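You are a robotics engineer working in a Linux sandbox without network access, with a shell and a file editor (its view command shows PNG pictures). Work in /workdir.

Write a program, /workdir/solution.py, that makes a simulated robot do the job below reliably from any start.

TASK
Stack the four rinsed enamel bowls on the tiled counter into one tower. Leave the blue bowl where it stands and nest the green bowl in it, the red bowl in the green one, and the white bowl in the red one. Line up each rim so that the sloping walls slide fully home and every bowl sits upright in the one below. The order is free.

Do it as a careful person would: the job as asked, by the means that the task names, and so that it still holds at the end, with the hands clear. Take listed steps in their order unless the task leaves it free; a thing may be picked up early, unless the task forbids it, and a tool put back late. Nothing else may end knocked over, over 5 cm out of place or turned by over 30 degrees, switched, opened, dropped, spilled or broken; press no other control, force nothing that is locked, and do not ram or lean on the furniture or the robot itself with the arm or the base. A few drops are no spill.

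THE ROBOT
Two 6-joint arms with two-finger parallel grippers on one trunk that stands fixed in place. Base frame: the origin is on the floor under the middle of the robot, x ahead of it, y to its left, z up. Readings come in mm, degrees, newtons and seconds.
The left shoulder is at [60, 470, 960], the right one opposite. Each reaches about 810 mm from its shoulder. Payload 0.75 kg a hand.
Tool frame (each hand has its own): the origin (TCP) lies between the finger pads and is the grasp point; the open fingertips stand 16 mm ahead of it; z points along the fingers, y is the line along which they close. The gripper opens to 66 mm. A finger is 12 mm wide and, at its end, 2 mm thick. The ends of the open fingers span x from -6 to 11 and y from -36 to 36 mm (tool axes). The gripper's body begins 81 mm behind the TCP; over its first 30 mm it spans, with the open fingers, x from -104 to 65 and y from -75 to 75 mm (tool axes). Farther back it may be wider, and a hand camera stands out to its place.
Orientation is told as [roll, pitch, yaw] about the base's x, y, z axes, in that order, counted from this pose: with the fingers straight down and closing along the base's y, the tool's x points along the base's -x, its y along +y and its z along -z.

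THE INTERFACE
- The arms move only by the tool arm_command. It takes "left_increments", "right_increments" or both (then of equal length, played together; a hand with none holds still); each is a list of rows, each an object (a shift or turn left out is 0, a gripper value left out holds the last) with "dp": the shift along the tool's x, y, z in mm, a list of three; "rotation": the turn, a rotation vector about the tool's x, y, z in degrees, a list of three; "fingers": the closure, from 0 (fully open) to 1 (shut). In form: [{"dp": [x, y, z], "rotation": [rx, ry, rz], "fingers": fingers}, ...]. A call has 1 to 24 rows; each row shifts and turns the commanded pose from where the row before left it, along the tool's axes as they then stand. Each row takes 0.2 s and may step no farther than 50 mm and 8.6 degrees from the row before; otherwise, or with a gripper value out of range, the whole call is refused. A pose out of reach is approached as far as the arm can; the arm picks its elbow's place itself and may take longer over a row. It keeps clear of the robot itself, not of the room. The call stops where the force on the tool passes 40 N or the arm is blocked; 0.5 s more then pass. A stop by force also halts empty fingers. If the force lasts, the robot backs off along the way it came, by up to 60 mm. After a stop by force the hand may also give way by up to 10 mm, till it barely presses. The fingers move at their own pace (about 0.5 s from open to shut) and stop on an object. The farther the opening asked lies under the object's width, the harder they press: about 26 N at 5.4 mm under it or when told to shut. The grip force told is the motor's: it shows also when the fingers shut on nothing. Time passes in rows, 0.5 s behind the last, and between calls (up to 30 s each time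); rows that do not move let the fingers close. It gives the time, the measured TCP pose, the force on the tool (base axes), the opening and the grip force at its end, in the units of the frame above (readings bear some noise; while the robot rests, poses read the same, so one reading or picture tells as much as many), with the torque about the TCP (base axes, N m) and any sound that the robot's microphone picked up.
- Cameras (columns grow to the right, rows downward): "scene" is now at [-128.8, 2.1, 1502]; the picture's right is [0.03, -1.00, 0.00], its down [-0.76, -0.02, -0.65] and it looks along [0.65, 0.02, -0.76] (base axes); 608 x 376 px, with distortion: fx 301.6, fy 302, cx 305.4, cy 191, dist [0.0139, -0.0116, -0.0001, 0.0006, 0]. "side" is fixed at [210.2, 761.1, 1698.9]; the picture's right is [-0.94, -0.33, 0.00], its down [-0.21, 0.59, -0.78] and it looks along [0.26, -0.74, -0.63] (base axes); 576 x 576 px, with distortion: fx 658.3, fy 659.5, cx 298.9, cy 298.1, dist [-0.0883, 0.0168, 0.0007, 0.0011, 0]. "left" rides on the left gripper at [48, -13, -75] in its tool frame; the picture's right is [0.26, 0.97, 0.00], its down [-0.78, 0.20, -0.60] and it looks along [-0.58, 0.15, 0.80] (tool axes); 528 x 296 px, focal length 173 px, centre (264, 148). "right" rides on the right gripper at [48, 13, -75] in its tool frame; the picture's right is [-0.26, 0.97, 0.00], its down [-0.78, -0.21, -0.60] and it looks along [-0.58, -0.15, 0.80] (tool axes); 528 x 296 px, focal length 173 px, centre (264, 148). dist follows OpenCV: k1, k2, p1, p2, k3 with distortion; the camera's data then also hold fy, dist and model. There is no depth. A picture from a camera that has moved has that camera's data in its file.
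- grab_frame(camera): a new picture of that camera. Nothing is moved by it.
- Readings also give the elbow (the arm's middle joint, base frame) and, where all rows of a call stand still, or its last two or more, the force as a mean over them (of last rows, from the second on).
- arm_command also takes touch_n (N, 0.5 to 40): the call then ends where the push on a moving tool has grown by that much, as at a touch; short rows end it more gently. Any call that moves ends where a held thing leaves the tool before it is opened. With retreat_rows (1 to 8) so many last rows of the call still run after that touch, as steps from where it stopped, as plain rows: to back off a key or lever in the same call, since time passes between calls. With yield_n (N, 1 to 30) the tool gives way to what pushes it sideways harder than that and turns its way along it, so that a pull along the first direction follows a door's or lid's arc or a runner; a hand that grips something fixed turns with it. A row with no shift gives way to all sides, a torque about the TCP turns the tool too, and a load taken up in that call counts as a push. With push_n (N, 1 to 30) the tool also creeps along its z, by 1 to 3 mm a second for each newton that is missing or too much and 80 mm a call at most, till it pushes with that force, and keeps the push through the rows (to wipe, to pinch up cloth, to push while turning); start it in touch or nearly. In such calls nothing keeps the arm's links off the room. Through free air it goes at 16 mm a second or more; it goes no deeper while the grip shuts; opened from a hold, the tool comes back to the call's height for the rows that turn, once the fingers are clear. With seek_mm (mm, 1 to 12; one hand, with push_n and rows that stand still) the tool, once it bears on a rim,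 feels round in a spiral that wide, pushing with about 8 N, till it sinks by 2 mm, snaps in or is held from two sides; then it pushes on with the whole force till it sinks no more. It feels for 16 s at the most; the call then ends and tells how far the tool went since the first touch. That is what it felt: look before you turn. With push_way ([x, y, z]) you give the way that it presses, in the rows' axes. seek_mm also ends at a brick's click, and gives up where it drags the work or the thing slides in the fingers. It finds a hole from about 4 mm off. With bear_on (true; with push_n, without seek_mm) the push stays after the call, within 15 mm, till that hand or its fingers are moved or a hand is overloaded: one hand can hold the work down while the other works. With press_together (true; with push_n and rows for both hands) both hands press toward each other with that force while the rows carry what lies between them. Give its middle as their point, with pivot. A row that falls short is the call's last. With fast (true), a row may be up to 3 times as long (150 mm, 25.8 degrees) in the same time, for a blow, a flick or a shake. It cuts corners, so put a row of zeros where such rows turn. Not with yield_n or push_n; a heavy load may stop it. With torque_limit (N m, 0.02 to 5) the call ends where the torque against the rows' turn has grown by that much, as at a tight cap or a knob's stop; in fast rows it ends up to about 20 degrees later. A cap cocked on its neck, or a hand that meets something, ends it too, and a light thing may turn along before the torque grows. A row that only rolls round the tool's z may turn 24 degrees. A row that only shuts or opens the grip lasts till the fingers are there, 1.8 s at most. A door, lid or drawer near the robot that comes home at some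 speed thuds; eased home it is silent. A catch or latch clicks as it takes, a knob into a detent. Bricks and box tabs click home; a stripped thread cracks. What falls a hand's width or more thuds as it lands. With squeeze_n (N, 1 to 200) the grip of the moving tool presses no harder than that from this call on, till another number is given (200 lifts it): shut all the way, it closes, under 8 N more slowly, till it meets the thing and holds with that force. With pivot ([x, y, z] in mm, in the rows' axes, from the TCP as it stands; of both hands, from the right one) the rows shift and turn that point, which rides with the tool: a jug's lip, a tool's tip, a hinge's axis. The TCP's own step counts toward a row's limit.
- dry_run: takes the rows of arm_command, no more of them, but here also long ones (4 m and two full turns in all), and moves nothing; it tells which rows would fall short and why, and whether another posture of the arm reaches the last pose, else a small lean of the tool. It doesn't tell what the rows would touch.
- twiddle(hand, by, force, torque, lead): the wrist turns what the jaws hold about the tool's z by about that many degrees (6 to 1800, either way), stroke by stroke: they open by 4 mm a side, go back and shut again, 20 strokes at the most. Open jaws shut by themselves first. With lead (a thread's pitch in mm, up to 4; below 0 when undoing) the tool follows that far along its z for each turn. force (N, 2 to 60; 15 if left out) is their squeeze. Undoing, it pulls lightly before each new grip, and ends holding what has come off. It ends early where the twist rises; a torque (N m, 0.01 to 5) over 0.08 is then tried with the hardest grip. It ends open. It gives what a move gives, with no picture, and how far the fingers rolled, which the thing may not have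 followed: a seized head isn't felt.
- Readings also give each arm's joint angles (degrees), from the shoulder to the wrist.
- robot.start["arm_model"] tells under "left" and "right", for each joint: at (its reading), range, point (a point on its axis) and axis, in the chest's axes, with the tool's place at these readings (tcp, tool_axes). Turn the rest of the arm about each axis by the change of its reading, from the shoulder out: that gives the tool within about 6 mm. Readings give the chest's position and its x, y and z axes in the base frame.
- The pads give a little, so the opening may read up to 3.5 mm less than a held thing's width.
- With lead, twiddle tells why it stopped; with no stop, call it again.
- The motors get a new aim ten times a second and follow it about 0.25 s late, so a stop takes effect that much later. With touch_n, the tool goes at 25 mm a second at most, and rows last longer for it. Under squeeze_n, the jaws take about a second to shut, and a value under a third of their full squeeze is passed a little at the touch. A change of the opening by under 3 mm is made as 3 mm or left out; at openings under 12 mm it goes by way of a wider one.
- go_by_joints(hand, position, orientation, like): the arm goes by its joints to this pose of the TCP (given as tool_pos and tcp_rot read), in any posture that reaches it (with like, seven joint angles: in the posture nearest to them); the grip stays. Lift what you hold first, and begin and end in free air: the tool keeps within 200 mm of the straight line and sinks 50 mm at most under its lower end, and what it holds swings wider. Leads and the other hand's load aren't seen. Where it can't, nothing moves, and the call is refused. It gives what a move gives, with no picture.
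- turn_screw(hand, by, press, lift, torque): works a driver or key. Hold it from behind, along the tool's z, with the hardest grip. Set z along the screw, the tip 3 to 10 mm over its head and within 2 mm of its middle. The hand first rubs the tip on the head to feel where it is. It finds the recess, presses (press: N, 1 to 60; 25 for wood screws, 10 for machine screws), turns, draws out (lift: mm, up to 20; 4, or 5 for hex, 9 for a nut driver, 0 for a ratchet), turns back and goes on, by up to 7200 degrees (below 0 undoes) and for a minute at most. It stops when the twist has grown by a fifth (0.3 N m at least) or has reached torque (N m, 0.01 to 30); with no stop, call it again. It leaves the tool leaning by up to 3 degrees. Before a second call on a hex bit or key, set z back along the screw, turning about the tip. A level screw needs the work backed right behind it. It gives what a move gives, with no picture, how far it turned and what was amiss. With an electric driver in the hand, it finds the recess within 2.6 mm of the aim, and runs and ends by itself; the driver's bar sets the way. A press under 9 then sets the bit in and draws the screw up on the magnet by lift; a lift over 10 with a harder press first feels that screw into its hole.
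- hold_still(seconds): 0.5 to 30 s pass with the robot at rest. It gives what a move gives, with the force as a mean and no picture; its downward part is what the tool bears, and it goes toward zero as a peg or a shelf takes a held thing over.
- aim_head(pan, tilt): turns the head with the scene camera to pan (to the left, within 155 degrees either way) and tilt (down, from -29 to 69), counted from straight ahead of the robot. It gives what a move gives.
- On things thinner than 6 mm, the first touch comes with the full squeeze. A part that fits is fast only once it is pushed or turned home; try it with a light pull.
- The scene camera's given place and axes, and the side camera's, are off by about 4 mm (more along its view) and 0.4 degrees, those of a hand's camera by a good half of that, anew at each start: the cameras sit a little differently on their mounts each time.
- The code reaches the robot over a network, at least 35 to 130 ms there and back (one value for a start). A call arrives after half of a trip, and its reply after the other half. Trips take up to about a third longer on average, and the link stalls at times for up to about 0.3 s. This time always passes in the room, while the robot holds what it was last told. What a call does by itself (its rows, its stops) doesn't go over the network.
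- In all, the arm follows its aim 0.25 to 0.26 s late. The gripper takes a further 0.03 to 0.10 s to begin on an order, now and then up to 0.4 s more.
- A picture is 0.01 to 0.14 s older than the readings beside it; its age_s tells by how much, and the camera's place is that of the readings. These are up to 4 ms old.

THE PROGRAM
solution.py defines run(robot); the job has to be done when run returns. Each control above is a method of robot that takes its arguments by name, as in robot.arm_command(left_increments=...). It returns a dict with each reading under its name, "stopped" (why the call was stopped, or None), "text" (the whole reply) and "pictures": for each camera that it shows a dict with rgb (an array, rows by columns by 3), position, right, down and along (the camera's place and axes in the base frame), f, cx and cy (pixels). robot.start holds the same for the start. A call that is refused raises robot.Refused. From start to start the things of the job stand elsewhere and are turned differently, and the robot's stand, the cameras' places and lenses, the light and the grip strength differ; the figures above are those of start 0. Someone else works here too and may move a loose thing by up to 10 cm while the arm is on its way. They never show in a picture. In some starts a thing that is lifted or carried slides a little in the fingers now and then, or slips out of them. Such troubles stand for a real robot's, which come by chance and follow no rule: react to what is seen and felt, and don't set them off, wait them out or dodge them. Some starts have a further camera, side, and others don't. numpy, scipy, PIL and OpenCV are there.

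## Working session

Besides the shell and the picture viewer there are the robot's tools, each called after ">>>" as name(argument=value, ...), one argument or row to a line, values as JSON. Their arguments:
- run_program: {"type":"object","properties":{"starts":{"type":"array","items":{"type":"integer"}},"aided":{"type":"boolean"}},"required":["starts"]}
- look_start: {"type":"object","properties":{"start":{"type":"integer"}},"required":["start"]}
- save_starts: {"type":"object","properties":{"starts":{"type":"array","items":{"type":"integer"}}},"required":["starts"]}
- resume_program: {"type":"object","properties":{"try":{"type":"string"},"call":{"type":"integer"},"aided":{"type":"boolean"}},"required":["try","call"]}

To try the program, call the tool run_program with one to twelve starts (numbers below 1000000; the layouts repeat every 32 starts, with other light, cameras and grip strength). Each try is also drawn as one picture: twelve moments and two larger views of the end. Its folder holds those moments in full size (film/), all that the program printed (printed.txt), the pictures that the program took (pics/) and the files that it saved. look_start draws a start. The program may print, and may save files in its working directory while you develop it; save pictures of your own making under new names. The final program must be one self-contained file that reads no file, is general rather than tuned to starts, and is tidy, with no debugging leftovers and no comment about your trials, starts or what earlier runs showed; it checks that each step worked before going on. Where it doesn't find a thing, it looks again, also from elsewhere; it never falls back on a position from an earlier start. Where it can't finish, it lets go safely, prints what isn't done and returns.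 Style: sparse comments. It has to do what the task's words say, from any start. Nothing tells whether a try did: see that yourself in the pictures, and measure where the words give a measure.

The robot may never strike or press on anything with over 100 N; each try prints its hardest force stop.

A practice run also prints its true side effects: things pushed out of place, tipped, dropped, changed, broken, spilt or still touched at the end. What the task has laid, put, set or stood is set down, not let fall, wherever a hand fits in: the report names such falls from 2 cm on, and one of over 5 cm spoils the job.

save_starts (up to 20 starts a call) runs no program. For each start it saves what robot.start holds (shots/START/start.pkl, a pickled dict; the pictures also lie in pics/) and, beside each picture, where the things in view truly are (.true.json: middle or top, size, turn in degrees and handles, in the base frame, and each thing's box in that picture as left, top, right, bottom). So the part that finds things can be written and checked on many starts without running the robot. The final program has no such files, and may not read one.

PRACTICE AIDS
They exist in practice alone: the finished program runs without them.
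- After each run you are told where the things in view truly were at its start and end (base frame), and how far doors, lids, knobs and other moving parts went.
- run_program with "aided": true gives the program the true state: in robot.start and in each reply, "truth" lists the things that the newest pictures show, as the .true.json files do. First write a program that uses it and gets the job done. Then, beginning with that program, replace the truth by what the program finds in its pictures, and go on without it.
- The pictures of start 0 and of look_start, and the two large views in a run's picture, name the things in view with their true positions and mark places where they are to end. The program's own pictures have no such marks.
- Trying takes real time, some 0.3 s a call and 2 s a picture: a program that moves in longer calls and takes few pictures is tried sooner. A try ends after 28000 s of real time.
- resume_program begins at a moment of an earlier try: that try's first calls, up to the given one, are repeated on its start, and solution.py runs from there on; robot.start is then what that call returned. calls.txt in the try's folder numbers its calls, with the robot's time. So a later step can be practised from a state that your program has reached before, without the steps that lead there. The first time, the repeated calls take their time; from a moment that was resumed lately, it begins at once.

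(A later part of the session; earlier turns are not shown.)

```bash
cd /workdir && cat dev/p1_vision.py
```

```text
def fit(misses, x, noise):
    """A robust fit of three shifts and two slopes."""
    return least_squares(misses, x, loss='cauchy', f_scale=noise, x_scale=[1, 1, 1, .01, .01], max_nfev=10).x


class View:
    """One picture, with how well each pixel matches each colour."""

    def __init__(self, picture, fingers=()):
        self.cam = picture
        self.eye = np.array(picture['position'], float)
        self.axes = np.array([picture[k] for k in ('right', 'down', 'along')], float)
        self.rgb = cv2.GaussianBlur(np.asarray(picture['rgb'], np.float32), (0, 0), 0.7)
        log = np.log(self.rgb + 8)
        r, b = log[..., 0] - log[..., 1], log[..., 2] - log[..., 1]
        light = self.rgb[..., 1]
        tiles = (r > -0.05) & (r < 0.35) & (b < -0.35) & (light > 60)
        level = 150.
        if tiles.mean() > 0.03:     # the yellow tiles tell the colour cast
            r = r - (np.median(r[tiles]) - 0.13)
            b = b - np.clip(np.median(b[tiles]) + 0.6, -0.12, 0.12)
            level = np.median(light[tiles])
        plain = ramp(r, -0.15, -0.05) * ramp(r, 0.42, 0.3)
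        self.maps = {
            'red': ramp(r, 0.45, 0.8) * ramp(b, 0.25, 0.1),
            'green': ramp(r, -0.03, -0.22) * ramp(b, 0.2, 0.05),
            'blue': ramp(b - r, 0.1, 0.45) * ramp(b, 0., 0.15),
            'white': plain * ramp(b, -0.48, -0.28) * ramp(light / level, 0.4, 0.6),
            'tile': plain * ramp(b, -0.25, -0.4) * ramp(light / level, 0.2, 0.35)}
        hidden = self.shadow(fingers, 9)
        tinted = self.maps['red'] + self.maps['green'] + self.maps['blue'] > 0.4
        hidden[tinted | (light > 0.62 * level)] = 0
        hidden = cv2.morphologyEx(hidden, cv2.MORPH_OPEN, np.ones((5, 5), np.uint8))
        hidden = cv2.morphologyEx(hidden, cv2.MORPH_CLOSE, np.ones((9, 9), np.uint8))
        self.clear = 1 - hidden.astype(np.float32)

    def shadow(self, solids, grow):
        mask = np.zeros(self.rgb.shape[:2], np.uint8)
        for points in solids:
            cv2.fillConvexPoly(mask, cv2.convexHull(self.project(points).astype(np.int32)), 1)
        return cv2.dilate(mask, np.ones((grow, grow), np.uint8))

    def project(self, points):
        c = self.cam
        d = (points - self.eye) @ self.axes.T
        x, y = (d[..., i] / np.maximum(d[..., 2], 5.) for i in (0, 1))
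        if c.get('dist') is not None:
            k1, k2, p1, p2, k3 = c['dist']
            q = np.minimum(x * x + y * y, 2.5)
            s = 1 + q * (k1 + q * (k2 + q * k3))
            x, y = (x * s + 2 * p1 * x * y + p2 * (q + 2 * x * x),
                    y * s + 2 * p2 * x * y + p1 * (q + 2 * y * y))
        return np.stack([c['cx'] + c['f'] * x, c['cy'] + c.get('fy', c['f']) * y], -1)

    @staticmethod
    def sample(image, pixels):
        return cv2.remap(image, pixels.astype(np.float32), None, cv2.INTER_LINEAR)

    def shares(self, colour, centres, depth=BOWL_HEIGHT):
        """For each rim centre: the colour's share inside and outside a bowl's outline, and how
        much of that is in sight."""
        spokes = heading(np.arange(0, 360, 12.))
        toward = self.eye - centres
        ahead, above = (toward @ spokes.T)[..., None], toward[:, 2, None, None]

        def outline(depth, margin):
            profile = PROFILE[PROFILE[:, 1] <= depth]
            radii, depths = profile.T
            widest = profile[(radii + (ahead - radii) * depths / (above + depths)).argmax(-1)]
            return centres[:, None] + (widest[..., :1] + margin) * spokes - widest[..., 1:] * UP

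        inside = np.hstack([outline(min(depth, 30), -8), centres[:, None] + 42 * spokes[::2]])
        shares, seen = [], 1.
        for points in (inside, outline(depth, 9)):
            pixels = self.project(points)
            weight = self.sample(self.clear, pixels)
            hits = (self.sample(self.maps[colour], pixels) * weight).sum(1)
            shares.append(hits / (weight.sum(1) + 1e-6))
            seen = np.minimum(seen, weight.mean(1))
        return *shares, seen

    def fills(self, colour, rim):
        return self.shares(colour, rim.centre[None])[0][0] > 0.3

    def find(self, colour, near, span, depth=BOWL_HEIGHT):
        """The best matching rim centre within span of near and at its height, and its score."""
        span = np.broadcast_to(span, 2)
        for half, step in ((span, max(6., span.max() / 50)), ((12, 12), 2.)):
            grid = np.meshgrid(*(np.arange(-h, h + 1, step) for h in half), [0.])
            centres = near + np.stack(grid, -1).reshape(-1, 3)
            inside, outside, seen = self.shares(colour, centres, depth)
            scores = (inside - outside) * ramp(seen, 0.08, 0.3)
            near = centres[scores > scores.max() - 0.01]
            near = near[flat(near - centres[scores.argmax()]) < 25].mean(0)
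        return near, scores.max()

    def outline(self, rim, angles):
        """Pixels of the rim, or of the wall just under it where that shows from outside."""
        lip, wall = rim.ring(angles), rim.section(*PROFILE[1]).ring(angles)
        outward = (lip - rim.centre) / RIM_R - np.tan(np.radians(WALL + 2)) * rim.normal
        shows = (((self.eye - lip) * outward).sum(1) > 0) & (rim.radius == RIM_R)
        return self.project(np.where(shows[:, None], wall, lip))

    def rim_edges(self, colour, rim, span, near=False):
        """Edges across the part of the rim that outlines the bowl, or else its near part: angle,
        pixel, outward direction, and whether the colour ends there or just meets a like one."""
        angles = np.arange(0, 360, 3.)
        points = rim.ring(angles)
        outward = (points - rim.centre) / RIM_R - np.tan(np.radians(WALL + 6)) * rim.normal
        facing = ((self.eye - points) * outward).sum(1)
        wanted = facing > 0.4 * facing.max() if near else facing < 0
        at = self.outline(rim, angles)
        along = self.project(rim.ring(angles + 1)) - self.project(points)
        out = np.c_[along[:, 1], -along[:, 0]] / (flat(along)[:, None] + 1e-9)
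        out *= np.sign(((at - at.mean(0)) * out).sum())
        steps = np.arange(-span - 4, span + 4.1, 0.5)
        pixels = at[:, None] + steps[:, None] * out[:, None]
        tint = self.sample(self.maps[colour], pixels)
        rgb = self.sample(self.rgb, pixels)
        tone = np.sqrt(rgb)
        kernel = np.r_[np.full(6, 1 / 6), 0, np.full(6, -1 / 6)][None]
        drop = cv2.filter2D(tint, -1, kernel)
        alike = cv2.erode(tint, np.ones((1, 13), np.uint8)) > 0.8
        contrast = np.abs(cv2.filter2D(tone, -1, kernel)).sum(2)
        edge = np.maximum(drop, 0.4 * alike * contrast / (contrast + 0.8))
        edge *= cv2.erode(self.sample(self.clear, pixels), np.ones((1, 13), np.uint8)) > 0.99
        edge[:, :8] = edge[:, -8:] = 0
        best = (edge * (1 - 0.25 * (steps / span) ** 2)).argmax(1)
        rows = np.arange(len(best))
        window = np.clip(best[:, None] + np.arange(-4, 5), 0, len(steps) - 1)
        sure = ~alike[rows, best]
        slope = np.where(sure[:, None], np.maximum(-np.gradient(rgb @ HUE[colour], axis=1), 0),
                         np.abs(np.gradient(tone, axis=1)).sum(2))
        weight = slope[rows[:, None], window] ** 2 + 1e-9
        shift = (weight * steps[window]).sum(1) / weight.sum(1)
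        good = wanted & (edge[rows, best] > 0.22)
        return angles[good], (at + shift[:, None] * out)[good], out[good], sure[good]

    def misses(self, rim, angles, pixels, out):
        return ((self.outline(rim, angles) - pixels) * out).sum(1)

    def refine(self, colour, start, spans, tie):
        """Fits a rim's place and tilt to the edges near start; gives it and its support."""
        frame = swing(UP, start.normal)

        def rim_at(x):
            return Rim(start.centre + x[:3], unit(frame @ [x[3], x[4], 1.]))

        def misses(x):
            return self.misses(rim_at(x), angles, edges, out)

        x = np.zeros(5)
        for span in spans:
            angles, edges, out, sure = self.rim_edges(colour, rim_at(x), span)
            if sure.sum() < 15:
                return None, 0.
            weight = np.where(sure, 1., 0.6)
            x = fit(lambda x: np.r_[weight * misses(x), x[:3] / 25, x[3:] / 0.1,
                                    np.full(40, tie(rim_at(x)) / 3)], x, max(span / 6, 0.8))
        miss = misses(x)
        agreed = angles[np.abs(miss) < 1.5]
        if len(agreed) < 20 or np.diff(np.r_[agreed, agreed[0] + 360]).max() > 200:
            return None, 0.
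        rim = rim_at(x)
        rim.dbg = (angles, edges, miss)  # dbg
        return rim, (weight * np.exp(-miss ** 2)).sum()

    def measure(self, colour, guess, span, tie=lambda rim: 0.):
        """The rim of that colour within span of the guess, or None; tie(rim) is held near zero."""
        def best(starts):
            return max((self.refine(colour, start, (24, 14, 8, 4, 3), tie) for start in starts),
                       key=lambda found: found[1])

        finds = [self.find(colour, guess.centre + rise * UP, span) for rise in (0., -12., 12.)]
        starts = [guess] + [Rim(centre, guess.normal) for centre, score in finds if score > 0.3]
        rim, support = best(starts)
        if support < 40:
            tilted = best(Rim(starts[-1].centre, turn(18 * heading(way)) @ guess.normal)
                          for way in (0, 90, 180, 270))
            if tilted[1] > support + 8:
                rim, support = tilted
        rim, support = max((rim, support), *(self.refine(colour, start, (10, 6, 3), tie)
                                             for start in (guess, rim) if start),
                           key=lambda found: found[1])
        if rim: rim.support = support  # dbg
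        return rim if support > 22 and self.fills(colour, rim) else None

    def seating(self, colour, below, floor):
        """The rim of a bowl that lies in the one below, and the centre of that one's rim, which is
        near floor; else None. The bowl's colour spans from its far rim to the other's near lip."""
        def rims(x):
            lip = Rim(floor + [x[0], x[1], 0], radius=PROFILE[1, 0])
            return Rim(lip.centre + (PITCH + x[2]) * UP, unit(np.array([x[3], x[4], 1.]))), lip

        def misses(x):
            return np.concatenate([self.misses(rim, *arc[:3])[arc[3]] for rim, arc in zip(rims(x), arcs)])

        spot, score = self.find(colour, floor + PITCH * UP, 130, PITCH)
        if score < 0.35:
            return None
        x = np.r_[(spot - floor)[:2], 0, 0, 0]
        for span in (8, 6, 4, 3, 3):
            arcs = [self.rim_edges(colour, rim, span, near) for rim, near in zip(rims(x), (False, True))]
            if min(arc[3].sum() for arc in arcs) < 15:
                return None
            x = fit(lambda x: np.r_[misses(x), x[2] / 50, x[3:] / 0.2], x, span / 6)
        self.dbg = (arcs, misses(x))  # dbg
        rim, lip = rims(x)
        if (np.abs(misses(x)) < 1).sum() > 50 and self.band(below, lip.centre, (3, 6, 9, 12)) > 0.08:
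            return rim, lip.centre
        return None

    def band(self, colour, centre, depths):
        """The colour's largest share along the tower's near side, so far under a rim."""
        angles = bearing(self.eye - centre) + np.arange(-45, 46, 3.)
        points = np.array([Rim(centre).section(PROFILE[1, 0], depth).ring(angles) for depth in depths])
        return self.sample(self.maps[colour], self.project(points)).mean(1).max()

    def change(self, before, colours, centre):
        """How much a patch of these colours has spread or given way to tiles since before."""
        around = self.shadow([Rim(centre, radius=190).ring(np.arange(0, 360, 30.))], 1)
        old, new = (around * (sum(view.maps[name] for name in colours) > 0.6) for view in (before, self))
        spread, bared = new > cv2.dilate(old, None), cv2.erode(old, None) * (self.maps['tile'] > 0.6)
        return (spread.sum() + bared.sum()) / max(old.sum(), 1)

    def counter_front(self, y):
        """The x of the counter's front, by where the lower edge of its tiles shows."""
        ys, xs = np.meshgrid(y + np.arange(-150, 151, 10.), np.arange(200, 700, 2.))
        points = np.stack([xs, ys, np.full_like(xs, COUNTER_Z - APRON)], -1)
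        tiled = self.sample(self.maps['tile'], self.project(points)).mean(1) > 0.5
        solid = np.convolve(tiled, np.ones(10), 'valid') == 10
        return xs[solid.argmax(), 0] if solid.any() else None
```

```bash
cd /workdir && cat dev/p2_hand.py
```

```text
class Hand:
    """One arm. A pose is (position, rotation matrix), with the wrist's known skew taken out."""

    def __init__(self, robot, side):
        self.robot, self.side, self.state = robot, side, robot.start
        self.sign = 1 if side == 'right' else -1
        self.shoulder = np.array([60., -470. * self.sign, 960.])
        self.way = -self.sign   # which way round the rim the hand leans
        self.reach = REACH
        self.skew = np.eye(3)   # from the true orientation to the one that the motors tell
        self.aim = self.told()
        self.lean = 35.
        self.load = None        # the held bowl's rim, in the tool frame
        self.firm = False       # the held bowl sits deep in the fingers
        self.lifted = False     # the held bowl has been measured since it was gripped
        self.astride = False    # the fingers may be down in a bowl
        self.parked = False

    def told(self):
        rot = Rotation.from_euler('xyz', self.state[self.side + '_tcp_rot'], degrees=True)
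        return np.array(self.state[self.side + '_tool_pos']), rot.as_matrix() * [-1, 1, -1]

    def pose(self):
        pos, rot = self.told()
        return pos, self.skew.T @ rot

    def lag(self):
        return self.told()[0] - self.aim[0]

    def gap(self):
        return self.state[self.side + '_finger_gap']

    def distance(self, point):
        return flat(point - self.shoulder)

    def wrist(self, pos, rot):
        return pos - 200 * self.skew @ rot[:, 2] - self.shoulder

    def wrist_joints(self, pos, rot):
        """The wrist's bend, and its roll counted the way that turns the camera on top."""
        wrist, rot = self.wrist(pos, rot), self.skew @ rot
        length = np.linalg.norm(wrist)
        slope = np.arcsin(wrist[2] / length) - np.arccos(min((length - 3500 / length) / 600, 1))
        forearm = np.cos(slope) * heading(bearing(wrist)) + np.sin(slope) * UP
        hinge = rot.T @ np.cross(forearm, rot[:, 2])
        roll = np.degrees(np.arctan2(self.way * hinge[0], hinge[1]))
        return angle(forearm, rot[:, 2]), (roll + 90) % 360 - 90

    def drawn_in(self, pos, rot):
        wrist = self.wrist(pos, rot)
        excess = flat(wrist) - np.sqrt(max(self.reach ** 2 - wrist[2] ** 2, 0))
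        return pos - max(excess, 0) * heading(bearing(wrist)), rot

    def send(self, rows):
        self.parked = False
        for i in range(0, len(rows), 24):
            try:
                self.state = self.robot.arm_command(**{self.side + '_increments': rows[i:i + 24]})
            except self.robot.Refused:
                self.aim = self.told()
                raise
            if self.state['stopped']:
                dbg('STOP', self.told()[0], self.gap(), self.state[self.side + '_finger_force'], self.state[self.side + '_force'])  # dbg
                self.aim = self.told()
                stretched = np.linalg.norm(self.wrist(*self.pose())) > self.reach - 15
                if stretched and 'force' in self.state['stopped']:  # there friction reads as force
                    self.reach = max(self.reach - 8, REACH - 24)
                raise Trouble(self.state['stopped'])

    def move(self, *poses, step=40., degrees=7.):
        rows = []
        for pose in poses:
            pos, rot = self.aim[0], self.skew.T @ self.aim[1]
            goal = self.drawn_in(*pose)
            shift, spin = goal[0] - pos, turn_of(goal[1] @ rot.T)
            count = int(max(np.linalg.norm(shift) / step, np.linalg.norm(spin) / degrees)) + 1
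            for part in np.arange(1, count + 1) / count:
                to_pos, to_rot = self.drawn_in(pos + part * shift, turn(part * spin) @ rot)
                at_pos, at_rot = self.aim
                dp = at_rot.T @ (to_pos - at_pos)
                dp *= min(1, 49 / (np.linalg.norm(dp) + 1e-9))
                self.aim = at_pos + at_rot @ dp, self.skew @ to_rot
                rows.append({'dp': dp.tolist(), 'rotation': turn_of(at_rot.T @ self.aim[1]).tolist()})
        self.send(rows)

    def nudge(self, *shifts, spin=np.eye(3)):
        self.move(*((self.aim[0] + shift, spin @ self.skew.T @ self.aim[1]) for shift in shifts), step=15)

    def settle(self, pos, rot):
        """Makes up for the joints' friction; the height comes last and from above."""
        for count in range(7):
            at_pos, at_rot = self.pose()
            miss, spin = pos - at_pos, rot @ at_rot.T
            if count < 3 and (flat(miss) > 4.5 or np.linalg.norm(turn_of(spin)) > 2.5):
                self.nudge(miss * [1, 1, 0], spin=spin)
            elif miss[2] < -1.5:
                self.nudge(miss[2] * UP)
            elif miss[2] > 3.5:
                self.nudge((miss[2] + 40) * UP, (miss[2] + 4) * UP)
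            else:
                return flat(miss) < 9
        return False

    def fingers(self, gap):
        self.send([{'fingers': 1 - gap / 66}, {}])

    def view(self):
        picture = dict(self.robot.grab_frame(camera=self.side)['pictures'][self.side])
        pos, rot = self.pose()
        picture['position'] = pos + self.skew.T @ (picture['position'] - pos)
        for name in ('right', 'down', 'along'):
            picture[name] = self.skew.T @ picture[name]
        finger = FINGER + [0, self.gap() / 2, 0]
        return View(picture, [pos + finger * [1, k, 1] @ rot.T for k in (1, -1)])

    def look(self, colour, guess, span, known):
        """Measures a rim. One whose tilt is known also tells how the wrist is skewed."""
        rim = self.view().measure(colour, guess, span)
        dbg_look(self, colour, guess, rim, span)  # dbg
        if (rim is None or angle(rim.normal, guess.normal) > (13 if known else 30)
                or abs(rim.centre[2] - guess.centre[2]) > 32):
            raise Trouble(f'the {colour} bowl is not seen standing where it was')
        if not known:
            return rim
        pos, skew = self.pose()[0], swing(guess.normal, rim.normal)
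        self.skew = self.skew @ skew
        return Rim(pos + skew.T @ (rim.centre - pos), guess.normal)

    def grip_pose(self, rim, azimuth, depth=GRIP_DEPTH):
        """The fingers astride the wall, leaning along it; azimuth points from them to the middle."""
        inward, wall = heading(azimuth), np.radians(WALL)
        down = np.sin(wall) * inward - np.cos(wall) * UP
        across = self.way * (np.cos(wall) * inward + np.sin(wall) * UP)
        ahead = np.cross(across, down)
        rot = np.c_[ahead, across, down] @ turn([0, self.lean, 0])
        pos = -GRIP_R * inward + depth / np.cos(wall) * down + 5 * ahead - rot @ FINGERTIP
        tilt = swing(UP, rim.normal)
        return rim.centre + tilt @ pos, tilt @ rot

    def carry_pose(self, centre, azimuth, nod=0.):
        """The held bowl at centre, its far side nod degrees down, or as nearly so as reach allows."""
        rot = self.grip_pose(Rim(centre), azimuth)[1]
        rot = turn(nod * heading(azimuth + 90)) @ swing(rot @ self.load.normal, UP) @ rot
        axis = heading(bearing(centre - self.shoulder) - 90)
        for tilt in np.arange(0, 14.1, 0.5):
            pose = centre - turn(tilt * axis) @ rot @ self.load.centre, turn(tilt * axis) @ rot
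            if np.linalg.norm(self.wrist(*pose)) <= self.reach:
                break
        return pose

    @staticmethod
    def room(pos, rot, obstacles):
        """The hand's clearance from bowls with these rim centres."""
        balls = pos + HAND_BALLS[:, :3] @ rot.T
        return min([(np.hypot(np.maximum(flat(balls - top) - RIM_R, 0),
                              np.maximum(balls[:, 2] - top[2], 0)) - HAND_BALLS[:, 3]).min()
                    for top in obstacles], default=99.)

    def best_grip(self, rim, obstacles, dislike=lambda azimuth: 0.):
        """Where round the rim the hand has reach, room and a sound wrist: cost and azimuth.
        A bowl that slips rolls toward the fingers, so these had better be beside it than in front."""
        def cost(azimuth):
            pos, rot = self.grip_pose(rim, azimuth)
            bend, roll = self.wrist_joints(pos, rot)
            housing = pos + rot @ HAND_BALLS[0, :3]
            return (max(np.linalg.norm(self.wrist(pos, rot)) - self.reach + 6, 0) / 2
                    + max(roll - 150, 0) ** 2 / 12 + max(28 - bend, 0) / 2
                    + max(22 - self.room(pos, rot, obstacles), 0) / 2
                    + max(housing[0] - rim.centre[0], 0) / 4
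                    + abs(self.way * (azimuth - facing) + 46) / 25 + 2.5 * heading(azimuth)[0] ** 2
                    + dislike(azimuth))

        facing = bearing(rim.centre - self.shoulder)
        return min((cost(azimuth), azimuth) for azimuth in facing + self.way * np.arange(-90, 41., 2))

    def take(self, rim, lifted):
        pos, rot = self.pose()
        self.load, self.lifted = Rim(rot.T @ (rim.centre - pos), rot.T @ rim.normal), lifted
        self.firm = (self.load.centre - FINGERTIP) @ self.load.normal > 7 and self.gap() < 5

    def held(self):
        pos, rot = self.pose()
        return Rim(pos + rot @ self.load.centre, rot @ self.load.normal)

    def check_load(self, colour):
        """Measures how the bowl hangs in the fingers, and gives its rim. Only half of that shows,
        so the fit keeps the grip's depth at first, and from then on the plane of the pads."""
        def kept(rim):
            return rim.centre @ rot[:, 1] if self.lifted else (rim.centre - pos - rot @ FINGERTIP) @ rim.normal

        if self.gap() < 1.5:
            raise Trouble(f'the {colour} bowl slipped out')
        guess, view, (pos, rot) = self.held(), self.view(), self.pose()
        rim = view.measure(colour, guess, 25, lambda rim: (kept(rim) - kept(guess)) * (self.gap() < 4.5))
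        dbg_look(self, colour, guess, rim, 25)  # dbg
        if rim is None:
            self.firm = self.firm and self.gap() < 4.5 and view.fills(colour, guess)
        elif np.linalg.norm(rim.centre - guess.centre) > 40 or angle(rim.normal, guess.normal) > 15:
            self.firm = False
        else:
            self.take(rim, True)
        return rim or guess

    def withdraw(self):
        """Rises along the wall that the fingers straddle."""
        pos, rot = self.pose()
        self.move((pos + 60 * unit(UP - rot[2, 1] * rot[:, 1]), rot), step=15)
        self.astride = False

    def let_go(self):
        pos, rot = self.pose()
        self.move((pos + UP, rot))      # stop pressing first
        self.load = None
        self.fingers(24)
        self.withdraw()

    def park(self):
        if not self.parked:
            self.skew, self.lean, self.way = np.eye(3), 20., -self.sign
            pos, rot = self.pose()
            self.move((np.r_[pos[:2], max(pos[2], 1120)], rot),
                      self.grip_pose(Rim([340, -520 * self.sign, 1150]), 20 * self.sign))
            self.parked = True
```

```bash
cd /workdir && cat dev/p3_job.py
```

```text
def off_flat(facet, leeway):
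    """A cost for azimuths that miss the flats, if one of these is known."""
    return lambda azimuth: 0. if facet is None else (wrap(azimuth - facet, FACET) / leeway) ** 2


def lean_for(distance):
    return np.interp(distance, (620, 700, 740), (35, 48, 54))


class Job:
    def __init__(self, robot):
        self.robot = robot
        self.hands = [Hand(robot, side) for side in ('right', 'left')]
        self.level = 1          # bowls in the tower, all of them home
        self.spots = {}         # rim centres of the loose bowls, by the head camera
        self.tower = None       # the same for the tower's top
        self.front = None       # the counter's front edge
        self.scene = None       # the head's last view with the hands out of the way
        self.facets = {}        # for a bowl, an azimuth that meets a flat
        self.refuge = None      # where and how the held bowl can be set down

    def head_view(self):
        return View(self.robot.grab_frame(camera='scene')['pictures']['scene'])

    def outlooks(self):
        for pan in (-5, -28, 22, -5):
            self.robot.aim_head(pan=pan, tilt=42)
            self.scene = self.head_view()
            yield self.scene
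        for hand in self.hands:
            for y in (-400, -100):
                hand.way, hand.lean = -hand.sign, 48.
                hand.move(hand.grip_pose(Rim([480, y * hand.sign, 1160]), 75 * hand.sign))
                view = hand.view()
                hand.park()
                yield view

    def survey(self):
        """Finds the tower and the loose bowls. If the next one lies in the tower, gives its rim."""
        top, colour = ORDER[self.level - 1:self.level + 1]
        top_z, found = RIM_Z + PITCH * (self.level - 1), {}
        for view in self.outlooks():
            seating = self.tower is not None and view.seating(colour, top, self.tower)
            if seating:
                rim, self.tower = seating
                self.spots.pop(colour, None)
                return rim
            self.front = self.front or view.counter_front(0.)
            x, span = (self.front + 170, (190, 570)) if self.front else (540, (240, 570))
            for name in set(ORDER[self.level - 1:]) - set(found):
                z, depth, least = (top_z, PITCH, 0.5) if name == top else (RIM_Z, BOWL_HEIGHT, 0.68)
                spot, score = view.find(name, np.array([x, -90, z]), span, depth)
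                dbg('survey', name, spot, '%.2f' % score)  # dbg
                if score > least:
                    found[name] = spot
            if top in found and colour in found:
                self.tower = found.pop(top)
                self.spots.update(found)
                return None
        raise Trouble(f'the {top if colour in found else colour} bowl is not found')

    def others(self, colour):
        return [spot for name, spot in self.spots.items() if name != colour]

    def free_spot(self, colour, cost):
        """The place for that bowl on the counter, clear of the others, with the least cost."""
        bowls = np.array([self.tower, *self.spots.values()])
        front = min(self.front or np.inf, bowls[:, 0].min() - 45)
        xs, ys = np.meshgrid(front + np.arange(46, LANE, 4.), np.arange(-480, 331, 4.))
        places = np.c_[xs.ravel(), ys.ravel(), np.full(xs.size, RIM_Z)]
        room = np.min([flat(places - top) for top in [self.tower, *self.others(colour)]], 0)
        return places[np.argmin(cost(places) + 1.5 * np.maximum(172 - room, 0) + 1e3 * (room < 158)
                                + 0.6 * np.maximum(front + 62 - places[:, 0], 0))]

    def plan(self, colour):
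        """The hand that takes the bowl, and where it hands it on if it can't reach the tower."""
        def stretch(hand):
            return max(hand.distance(self.spots[colour]), hand.distance(self.tower))

        def far(places):
            return np.max([hand.distance(places) for hand in self.hands], 0)

        hand = min(self.hands, key=stretch)
        giver = min(self.hands, key=lambda hand: hand.distance(self.spots[colour]))
        taker = min(self.hands, key=lambda hand: hand.distance(self.tower))
        if stretch(hand) > FAR and giver is not taker:
            spot = self.free_spot(colour, lambda places: np.maximum(far(places), far(places) / 2 + 335))
            if max(far(spot), taker.distance(self.tower)) < stretch(hand) - 15:
                return giver, spot
        if stretch(hand) > FAR + 60:
            raise Trouble(f'the {colour} bowl or the tower is out of reach')
        return hand, None

    def inspect(self, hand, colour, rim):
        """Measures the tower's top rim anew, in the hand's own terms."""
        azimuth = hand.best_grip(Rim(self.tower + PITCH * UP), self.others(colour))[1]
        pos, rot = hand.grip_pose(Rim(rim.centre), azimuth)
        hand.move((pos + 115 * UP, rot), (pos + 75 * UP, rot))
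        seen = hand.look(colour, rim, 110, angle(rim.normal, UP) < 10)
        if flat(seen.centre - rim.centre) > 40:
            raise Trouble('the tower was moved')
        return seen

    def grip_dislike(self, colour, rim, floor):
        """A cost for grips off the flats, or where too little wall stands above floor."""
        return lambda azimuth: (off_flat(self.facets.get(colour), 2.)(azimuth)
                                + max(floor + 16 - rim.ring(azimuth + 180)[2], 0))

    def pinch(self, hand, colour, rim, floor=COUNTER_Z):
        """Grips the wall on a flat; in the tower, no deeper than floor, the next rim's height."""
        def target():
            return hand.grip_pose(rim, azimuth, np.clip(rim.ring(azimuth + 180)[2] - floor - 2, 8, GRIP_DEPTH))

        level = floor == COUNTER_Z
        obstacles = self.others(colour) + [self.tower] * level
        hand.fingers(40)
        for _ in range(6):
            azimuth = hand.best_grip(rim, obstacles, self.grip_dislike(colour, rim, floor))[1]
            pos, rot = target()
            back = 15 * unit(hand.shoulder - pos)
            hand.move((pos + back + 100 * UP, rot), (pos + 60 * UP, rot))
            before, rim = rim, hand.look(colour, rim, 120, level)
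            if flat(rim.centre - before.centre) > 30:
                continue
            pos, rot = target()
            pos, hand.astride = pos - hand.lag() * [0, 0, 1], True
            hand.move((pos + 30 * UP, rot), (pos + 6 * UP, rot), step=15)
            before, rim = rim, hand.look(colour, rim, 110, level)
            if flat(rim.centre - before.centre) < 15 and hand.settle(*target()):
                dbg('grip', colour, 'az %.0f' % azimuth, 'miss', hand.pose()[0] - target()[0], dbg_joints(hand))  # dbg
                hand.fingers(0)
                dbg('pinch gap', hand.gap())  # dbg
                if 1.5 < hand.gap() < 4.2:
                    hand.take(rim, False)
                    self.facets[colour] = azimuth
                    self.refuge = np.r_[rim.centre[:2], rim.centre[2] if level else floor + PITCH], azimuth
                    return
                self.facets[colour] = azimuth + FACET / 2
                hand.fingers(40)
            else: dbg('no settle', hand.pose()[0] - target()[0], dbg_joints(hand))  # dbg
            hand.withdraw()
        raise Trouble(f'no firm grip on the {colour} bowl')

    def tower_moved(self):
        change = self.head_view().change(self.scene, ORDER[:self.level], self.tower)
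        dbg('tower check %.2f' % change)  # dbg
        return change > 0.12

    def low_way(self, hand, colour, goal, azimuth):
        """Steps toward goal, as (rim centre, azimuth), as far as a bowl held low has room."""
        start, first = self.refuge
        obstacles = [self.tower, *self.others(colour)]
        count = int(flat(goal - start) / 22) + 1
        way = []
        for part in np.arange(1, count + 1) / count:
            place, turned = start + part * (goal - start) * [1, 1, 0], first + part * (azimuth - first)
            place[0] = min(place[0], (self.front or np.inf) + LANE)
            if (min(flat(place - top) for top in obstacles) < 2 * RIM_R + 20
                    or hand.room(*hand.carry_pose(place + 20 * UP, turned), obstacles) < 15):
                break
            way.append((place, turned))
        return way

    def rise(self, hand):
        """Lifts the held bowl till it clears the tower; gives the height to ask for from there on."""
        start, height = hand.held().centre, self.tower[2] + BOWL_HEIGHT + 42
        if start[2] < height - 15:
            dbg_slip(self, hand)  # dbg
            hand.move(hand.carry_pose(np.r_[start[:2], height], self.refuge[1]), step=35)
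            height += np.clip(height - 10 - hand.held().centre[2], 0, 25)
        return height

    def cross(self, hand, goal, azimuth, height):
        hand.move(hand.carry_pose(np.r_[goal[:2], height], azimuth), step=35)
        self.refuge = goal, azimuth

    def carry(self, hand, colour, goal, azimuth):
        """Brings the bowl over goal, low for as long as it can be, so that a slip is a short fall."""
        def check_grip():
            hand.check_load(colour)
            if not hand.firm:
                raise Trouble(f'the {colour} bowl slid in the fingers')

        def move_low(way):
            hand.move(*(hand.carry_pose(place + 45 * UP, turned) for place, turned in way), step=24)
            self.refuge = way[-1]
            check_grip()

        move_low([self.refuge])
        if self.tower_moved():
            raise Trouble('the tower was moved')
        way = self.low_way(hand, colour, goal, azimuth)
        if way:
            move_low(way)
        if flat(goal - self.refuge[0]) > 5:
            height = self.rise(hand)
            check_grip()
            self.cross(hand, goal, azimuth, height)
            hand.check_load(colour)
        if self.tower_moved():
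            self.find_refuge(hand, colour)
            raise Trouble('the tower was moved')

    def find_refuge(self, hand, colour):
        """Draws the held bowl aside to see where the tower is now, and picks a place clear of it."""
        def over(place):
            self.cross(hand, place, self.counter_azimuth(hand, colour, place), self.rise(hand))

        over(np.r_[self.spots[colour][0], self.tower[1] - 300 * hand.sign, RIM_Z])
        spot, score = self.head_view().find(ORDER[self.level - 1], self.tower, 130, PITCH)
        if score > 0.4:
            self.tower = spot
        over(self.free_spot(colour, lambda places: flat(places - self.spots[colour]) / 3
                            + np.maximum(hand.distance(places) - 660, 0)))

    def lower(self, hand, centre, azimuth, twists=()):
        """Lowers the bowl to centre and presses lightly, twisting it to and fro."""
        stages = [[(45, 0)], [(18, 0)], [(2, 0), (-11, 0)] + [(-11, twist) for twist in twists]]
        shift = np.zeros(3)
        for stage in stages:
            hand.move(*(hand.carry_pose(centre + shift + rise * UP, azimuth + twist, 3. * (rise < 40))
                        for rise, twist in stage), step=10, degrees=3.5)
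            dbg('  stage', stage[0][0], 'lag', hand.lag(), 'off', hand.held().centre - centre, hand.state[hand.side + '_force'], dbg_joints(hand))  # dbg
            if stage is stages[0] and hand.lag()[2] > 20:
                raise Trouble('the bowl met something on its way down')
            shift += np.clip(centre - hand.held().centre, -6, 6) * [1, 1, 0]

    def set_down(self, hand, colour):
        self.lower(hand, *self.refuge)
        for _ in range(3):
            if hand.lag()[2] > 10:
                break
            hand.nudge(-5 * UP)
        dbg('set down lag', hand.lag())  # dbg
        self.facets[colour] = self.refuge[1]
        hand.let_go()

    def nest(self, hand, colour, home):
        """Lowers the held bowl into the tower, turning it between tries till the flats line up."""
        below = ORDER[self.level - 1]
        for further in (20, 10, 20, 5, None):
            azimuth = self.refuge[1]
            self.lower(hand, home, azimuth, (6, -6, 3, 0))
            rim = hand.check_load(colour)
            dbg('SEAT', colour, 'az %.0f' % azimuth, rim.centre - home, 'tilt %.1f' % angle(rim.normal, UP), 'lag', hand.lag(), hand.state[hand.side + '_force'], dbg_tower())  # dbg
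            if DBG_LEDGE and self.level not in self.facets: self.facets[self.level] = 0; break  # dbg
            if rim.centre[2] - home[2] < 0.65 * PITCH or not hand.firm or further is None:
                break
            self.facets[below] = azimuth + further
            self.lift_and_turn(hand, colour, home)
        self.facets[colour] = azimuth
        hand.let_go()

    def counter_azimuth(self, hand, colour, place):
        return hand.best_grip(Rim(place), [self.tower, *self.others(colour)])[1]

    def seat_azimuth(self, hand, colour, home, leeway):
        facet = self.facets.get(ORDER[self.level - 1])
        return hand.best_grip(Rim(home), self.others(colour), off_flat(facet, leeway))[1]

    def lift_and_turn(self, hand, colour, home):
        before, after = self.refuge[1], self.seat_azimuth(hand, colour, home, 2.)
        hand.move(hand.carry_pose(home + 62 * UP, before), hand.carry_pose(home + 62 * UP, after), step=14)
        self.refuge = home, after
        hand.check_load(colour)

    def fetch(self, hand, colour):
        """Takes a bowl from the counter into the tower."""
        home = self.inspect(hand, ORDER[self.level - 1], Rim(self.tower)).centre + PITCH * UP
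        skew = hand.skew
        self.pinch(hand, colour, Rim(self.spots[colour]))
        self.carry(hand, colour, home, self.seat_azimuth(hand, colour, home, 4.))
        hand.skew = skew
        self.nest(hand, colour, home)

    def hand_on(self, hand, colour, place):
        self.pinch(hand, colour, Rim(self.spots[colour]))
        place = np.r_[place[:2], self.refuge[0][2]]
        self.carry(hand, colour, place, self.counter_azimuth(hand, colour, place))
        self.set_down(hand, colour)

    def reseat(self, colour, rim):
        """Takes up a bowl that is caught in the tower, and lowers it anew."""
        def cost(choice):
            hand, hand.way, hand.lean = choice
            return (hand.best_grip(rim, self.others(colour), self.grip_dislike(colour, rim, self.tower[2]))[0]
                    + hand.best_grip(Rim(self.tower + PITCH * UP), self.others(colour))[0] + hand.lean / 20)

        hand, hand.way, hand.lean = min(((hand, way, lean) for hand in self.hands for way in (1, -1)
                                         for lean in (35, 45, 52)), key=cost)
        dbg('RESEAT', hand.side, hand.way, hand.lean)  # dbg
        seen = self.inspect(hand, colour, rim)
        floor = seen.centre[2] - (rim.centre[2] - self.tower[2])
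        self.pinch(hand, colour, seen, floor)
        if angle(rim.normal, UP) < 7:
            self.facets[ORDER[self.level - 1]] = self.facets[colour] + FACET / 2
        self.lift_and_turn(hand, colour, self.refuge[0])
        self.nest(hand, colour, self.refuge[0])

    def advance(self):
        """One go at the next bowl: sees it home, seats it anew, hands it on, or fetches it."""
        colour = ORDER[self.level]
        rim = self.survey()
        if rim is not None:
            dbg('HEAD', colour, len(LOG) - 1, 'rise %.1f tilt %.1f' % (rim.centre[2] - self.tower[2] - PITCH, angle(rim.normal, UP)), dbg_tower())  # dbg
            if rim.centre[2] - self.tower[2] < PITCH + 5.5 and angle(rim.normal, UP) < 5:
                self.tower, self.level = self.tower + PITCH * UP, self.level + 1
            else:
                self.reseat(colour, rim)
            return
        hand, relay = self.plan(colour)
        goal = self.tower if relay is None else relay
        hand.way, hand.lean = -hand.sign, lean_for(max(hand.distance(self.spots[colour]), hand.distance(goal)))
        dbg('PLAN', colour, hand.side, 'lean %.0f' % hand.lean, 'dist %.0f' % hand.distance(goal), 'relay', relay, 'front', self.front)  # dbg
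        if relay is None:
            self.fetch(hand, colour)
        else:
            self.hand_on(hand, colour, relay)

    def clear_hands(self):
        """Sets down what is still held, and parks both hands."""
        for hand in self.hands:
            if hand.load is not None and hand.gap() > 1.5:
                if flat(hand.held().centre - self.refuge[0]) > 25:
                    self.cross(hand, *self.refuge, self.rise(hand))
                self.set_down(hand, ORDER[self.level])
            if hand.astride:
                hand.let_go()
            hand.park()


def run(robot):
    job = Job(robot)
    goes = [0] * len(ORDER)
    while True:
        try:
            job.clear_hands()
            if job.level == len(ORDER) or goes[job.level] > 9 + 2 * DBG_SLIPS:
                break
            goes[job.level] += 1
            job.advance()
        except (Trouble, robot.Refused) as trouble:
            dbg('TROUBLE', trouble)  # dbg
            print(f'Setback: {trouble}.')
            goes[0] += 1
            if goes[0] > 25:
                break
    if job.level < len(ORDER):
        print(f'Not nested: {", ".join(ORDER[job.level:])}.')
    else:
        print('All four bowls are nested.')
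```

```bash
cd /workdir && cat dev/p9_debug.py; cat dev/nt.sh; cat dev/lv.py
```

```text
import pickle, traceback
np.set_printoptions(precision=1, suppress=True, linewidth=250)
DBG_LEDGE = False; DBG_SLIPS = 0; SLIP = {'n': {}, 'arm': None, 'reset': False}
LOG = []; LINES = []; TRUTH = {'t': [], 'clock': 0}


def dbg(*a):
    LINES.append('%5.1f ' % TRUTH['clock'] + ' '.join(str(x) for x in a))


def dbg_axis(t):
    g = np.array(t['centre']); y = np.radians(t['yaw']); g[:2] -= 2.2 * np.array([np.cos(y), np.sin(y)]); return g + [0, 0, 30]


def dbg_near(p):
    T = [t for t in TRUTH['t'] if 'bowl' in t['name'] and 'centre' in t]
    return min(T, key=lambda t: np.linalg.norm((dbg_axis(t) - p - [0, 0, 6]) * [1, 1, 2])) if T else None


def dbg_tower():
    T = [t for t in TRUTH['t'] if 'bowl' in t['name']]
    C = sorted([t for t in T if 'centre' in t], key=lambda t: t['centre'][2])
    if not C: return ''
    return 'TRUE ' + ' '.join('(%.0f,%.0f,%.0f t%d y%d)' % (*dbg_axis(t), t['tilt'], t['yaw'] % 40) for t in C if flat(dbg_axis(t) - dbg_axis(C[-1])) < 100)


def dbg_joints(hand):
    return 'd %.0f J %s' % (np.linalg.norm(hand.wrist(*hand.pose())), np.array(hand.state[hand.side + '_joint angles'][4:]))


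def dbg_look(hand, colour, guess, rim, span):
    LOG[-1].update(span=span, colour=colour, guess=(guess.centre, guess.normal), skew=hand.skew, rim=rim and (rim.centre, rim.normal))
    if rim is None: return dbg('  look', len(LOG) - 1, colour, 'NONE')
    t = dbg_near(rim.centre); pos, rot = hand.pose()
    tip = pos + rot @ FINGERTIP - rim.centre
    dbg('  look', len(LOG) - 1, colour, 'vs guess', rim.centre - guess.centre, 'n', np.degrees(rim.normal[:2]), 'sup %.0f' % rim.support, 'tipdepth %.1f' % -(tip @ rim.normal), 'gap', hand.gap(),
        *(('| vs true', rim.centre - dbg_axis(t), 'tilt', t['tilt'], 'yaw', t['yaw'] % 40) if t else ()))


def dbg_slip(job, hand):
    n = SLIP['n'].get(job.level, 0)
    if n < DBG_SLIPS:
        SLIP['n'][job.level] = n + 1; SLIP['arm'] = 1 + (n + job.level) % 2
        dbg('SLIPTEST', ORDER[job.level], 'row', SLIP['arm'], 'from', hand.held().centre, 'az %.0f' % job.refuge[1], 'tower', job.tower, 'front', job.front)


class Proxy:
    def __init__(s, r): s.r = r; s.start = r.start; s.Refused = r.Refused; s.last = r.start
    def __getattr__(s, name):
        def call(**k):
            if name == 'arm_command':
                key = [a for a in k if 'increments' in a][0]
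                if SLIP['arm'] is not None:
                    n, rows = SLIP['arm'], k[key]; SLIP['arm'] = None; SLIP['reset'] = True
                    if n and s.r.arm_command(**{key: rows[:n]})['stopped']: dbg('early stop')
                    k = {key: [dict(r, fingers=1) for r in rows[n:] + [{}] * 3], 'squeeze_n': 1.5}
                elif SLIP['reset']:
                    SLIP['reset'] = False; k['squeeze_n'] = 200
            out = getattr(s.r, name)(**k)
            if name == 'grab_frame':
                TRUTH['t'] = out.get('truth') or []
                LOG.append(dict(cam=k['camera'], pic=out['pictures'][k['camera']], truth=TRUTH['t'], state={a: b for a, b in s.last.items() if a not in ('pictures', 'truth', 'text')}))
            else:
                s.last = out; TRUTH['clock'] = out.get('clock', TRUTH['clock'])
            return out
        return call


real_run = run


def run(robot):
    try:
        real_run(Proxy(robot))
    except Exception:
        dbg(traceback.format_exc()); print(traceback.format_exc())
    finally:
        open('notes.txt', 'w').write('\n'.join(LINES) + '\n')
        pickle.dump(LOG, open('log.pkl', 'wb'))
#!/bin/bash
# nt.sh run from to [pattern to drop]
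awk -v a=$2 -v b=$3 '$1>=a && $1<=b' runs/$1/notes.txt | grep -v -E "${4:-survey|tower check}" | sed -E 's/ +/ /g; s/\[ /[/g; s/vs guess/g/; s/tipdepth/dep/; s/vs true/t/' | cut -c1-210
import sys; sys.path.insert(0,'dev')
from sol import *
class Rb: pass
def load(run): return pickle.load(open(f'runs/{run}/log.pkl','rb'))
def view_of(e):
    if e['cam']=='scene': return View(e['pic']),None
    r=Rb(); r.start=e['state']; r.grab_frame=lambda camera:{'pictures':{camera:e['pic']}}
    h=Hand(r,e['cam']); h.skew=e.get('skew',np.eye(3)); return h.view(),h
def draw(e,refit=True,S=2,maps=False):
    v,h=view_of(e)
    im=np.array(e['pic']['rgb']).copy()
    if maps and 'colour' in e: im=(np.dstack([v.maps[e['colour']]]*3)*255).astype(np.uint8)
    im[v.clear<0.5]=(im[v.clear<0.5]*0.5+[60,0,60]).astype(np.uint8)
    im=cv2.resize(im,None,fx=S,fy=S,interpolation=cv2.INTER_CUBIC)
    def ring(r,c): 
        for p in v.project(r.ring(np.arange(0,360,4.))): cv2.circle(im,tuple(int(x) for x in (p+.5)*S-.5),1,c,-1)
    txt=''
    if 'guess' in e:
        g=Rim(*e['guess']); ring(g,(0,255,255))
        r=v.measure(e['colour'],g,e.get('span',40)) if refit else (e['rim'] and Rim(*e['rim']))
        if r is not None:
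            ring(r,(255,0,255))
            if hasattr(r,'dbg'):
                for p,m in zip(r.dbg[1],r.dbg[2]): cv2.circle(im,tuple(int(x) for x in (p+.5)*S-.5),2,(0,255,0) if abs(m)<1.5 else (255,0,0),-1)
                txt='%s sup %.0f'%(r.centre-g.centre,r.support)
        else: txt='NONE'
    cv2.putText(im,txt,(5,20),0,0.6,(255,255,255),2)
    return im
def mont(ims,cols,out='v.png',scale=1):
    H=max(i.shape[0] for i in ims); W=max(i.shape[1] for i in ims)
    M=np.zeros((H*((len(ims)+cols-1)//cols),W*cols,3),np.uint8)
    for k,i in enumerate(ims): M[k//cols*H:k//cols*H+i.shape[0],k%cols*W:k%cols*W+i.shape[1]]=i
    if scale!=1: M=cv2.resize(M,None,fx=scale,fy=scale,interpolation=cv2.INTER_AREA)
    cv2.imwrite(out,M[...,::-1])
if __name__=='__main__':
    ims=[]; maps='-m' in sys.argv
    for a in sys.argv[1:]:
        if a=='-m': continue
        run,idx=a.split(':'); L=load(run)
        for i in idx.split(','): ims.append(draw(L[int(i)],maps=maps))
    mont(ims,2,scale=0.75)
```

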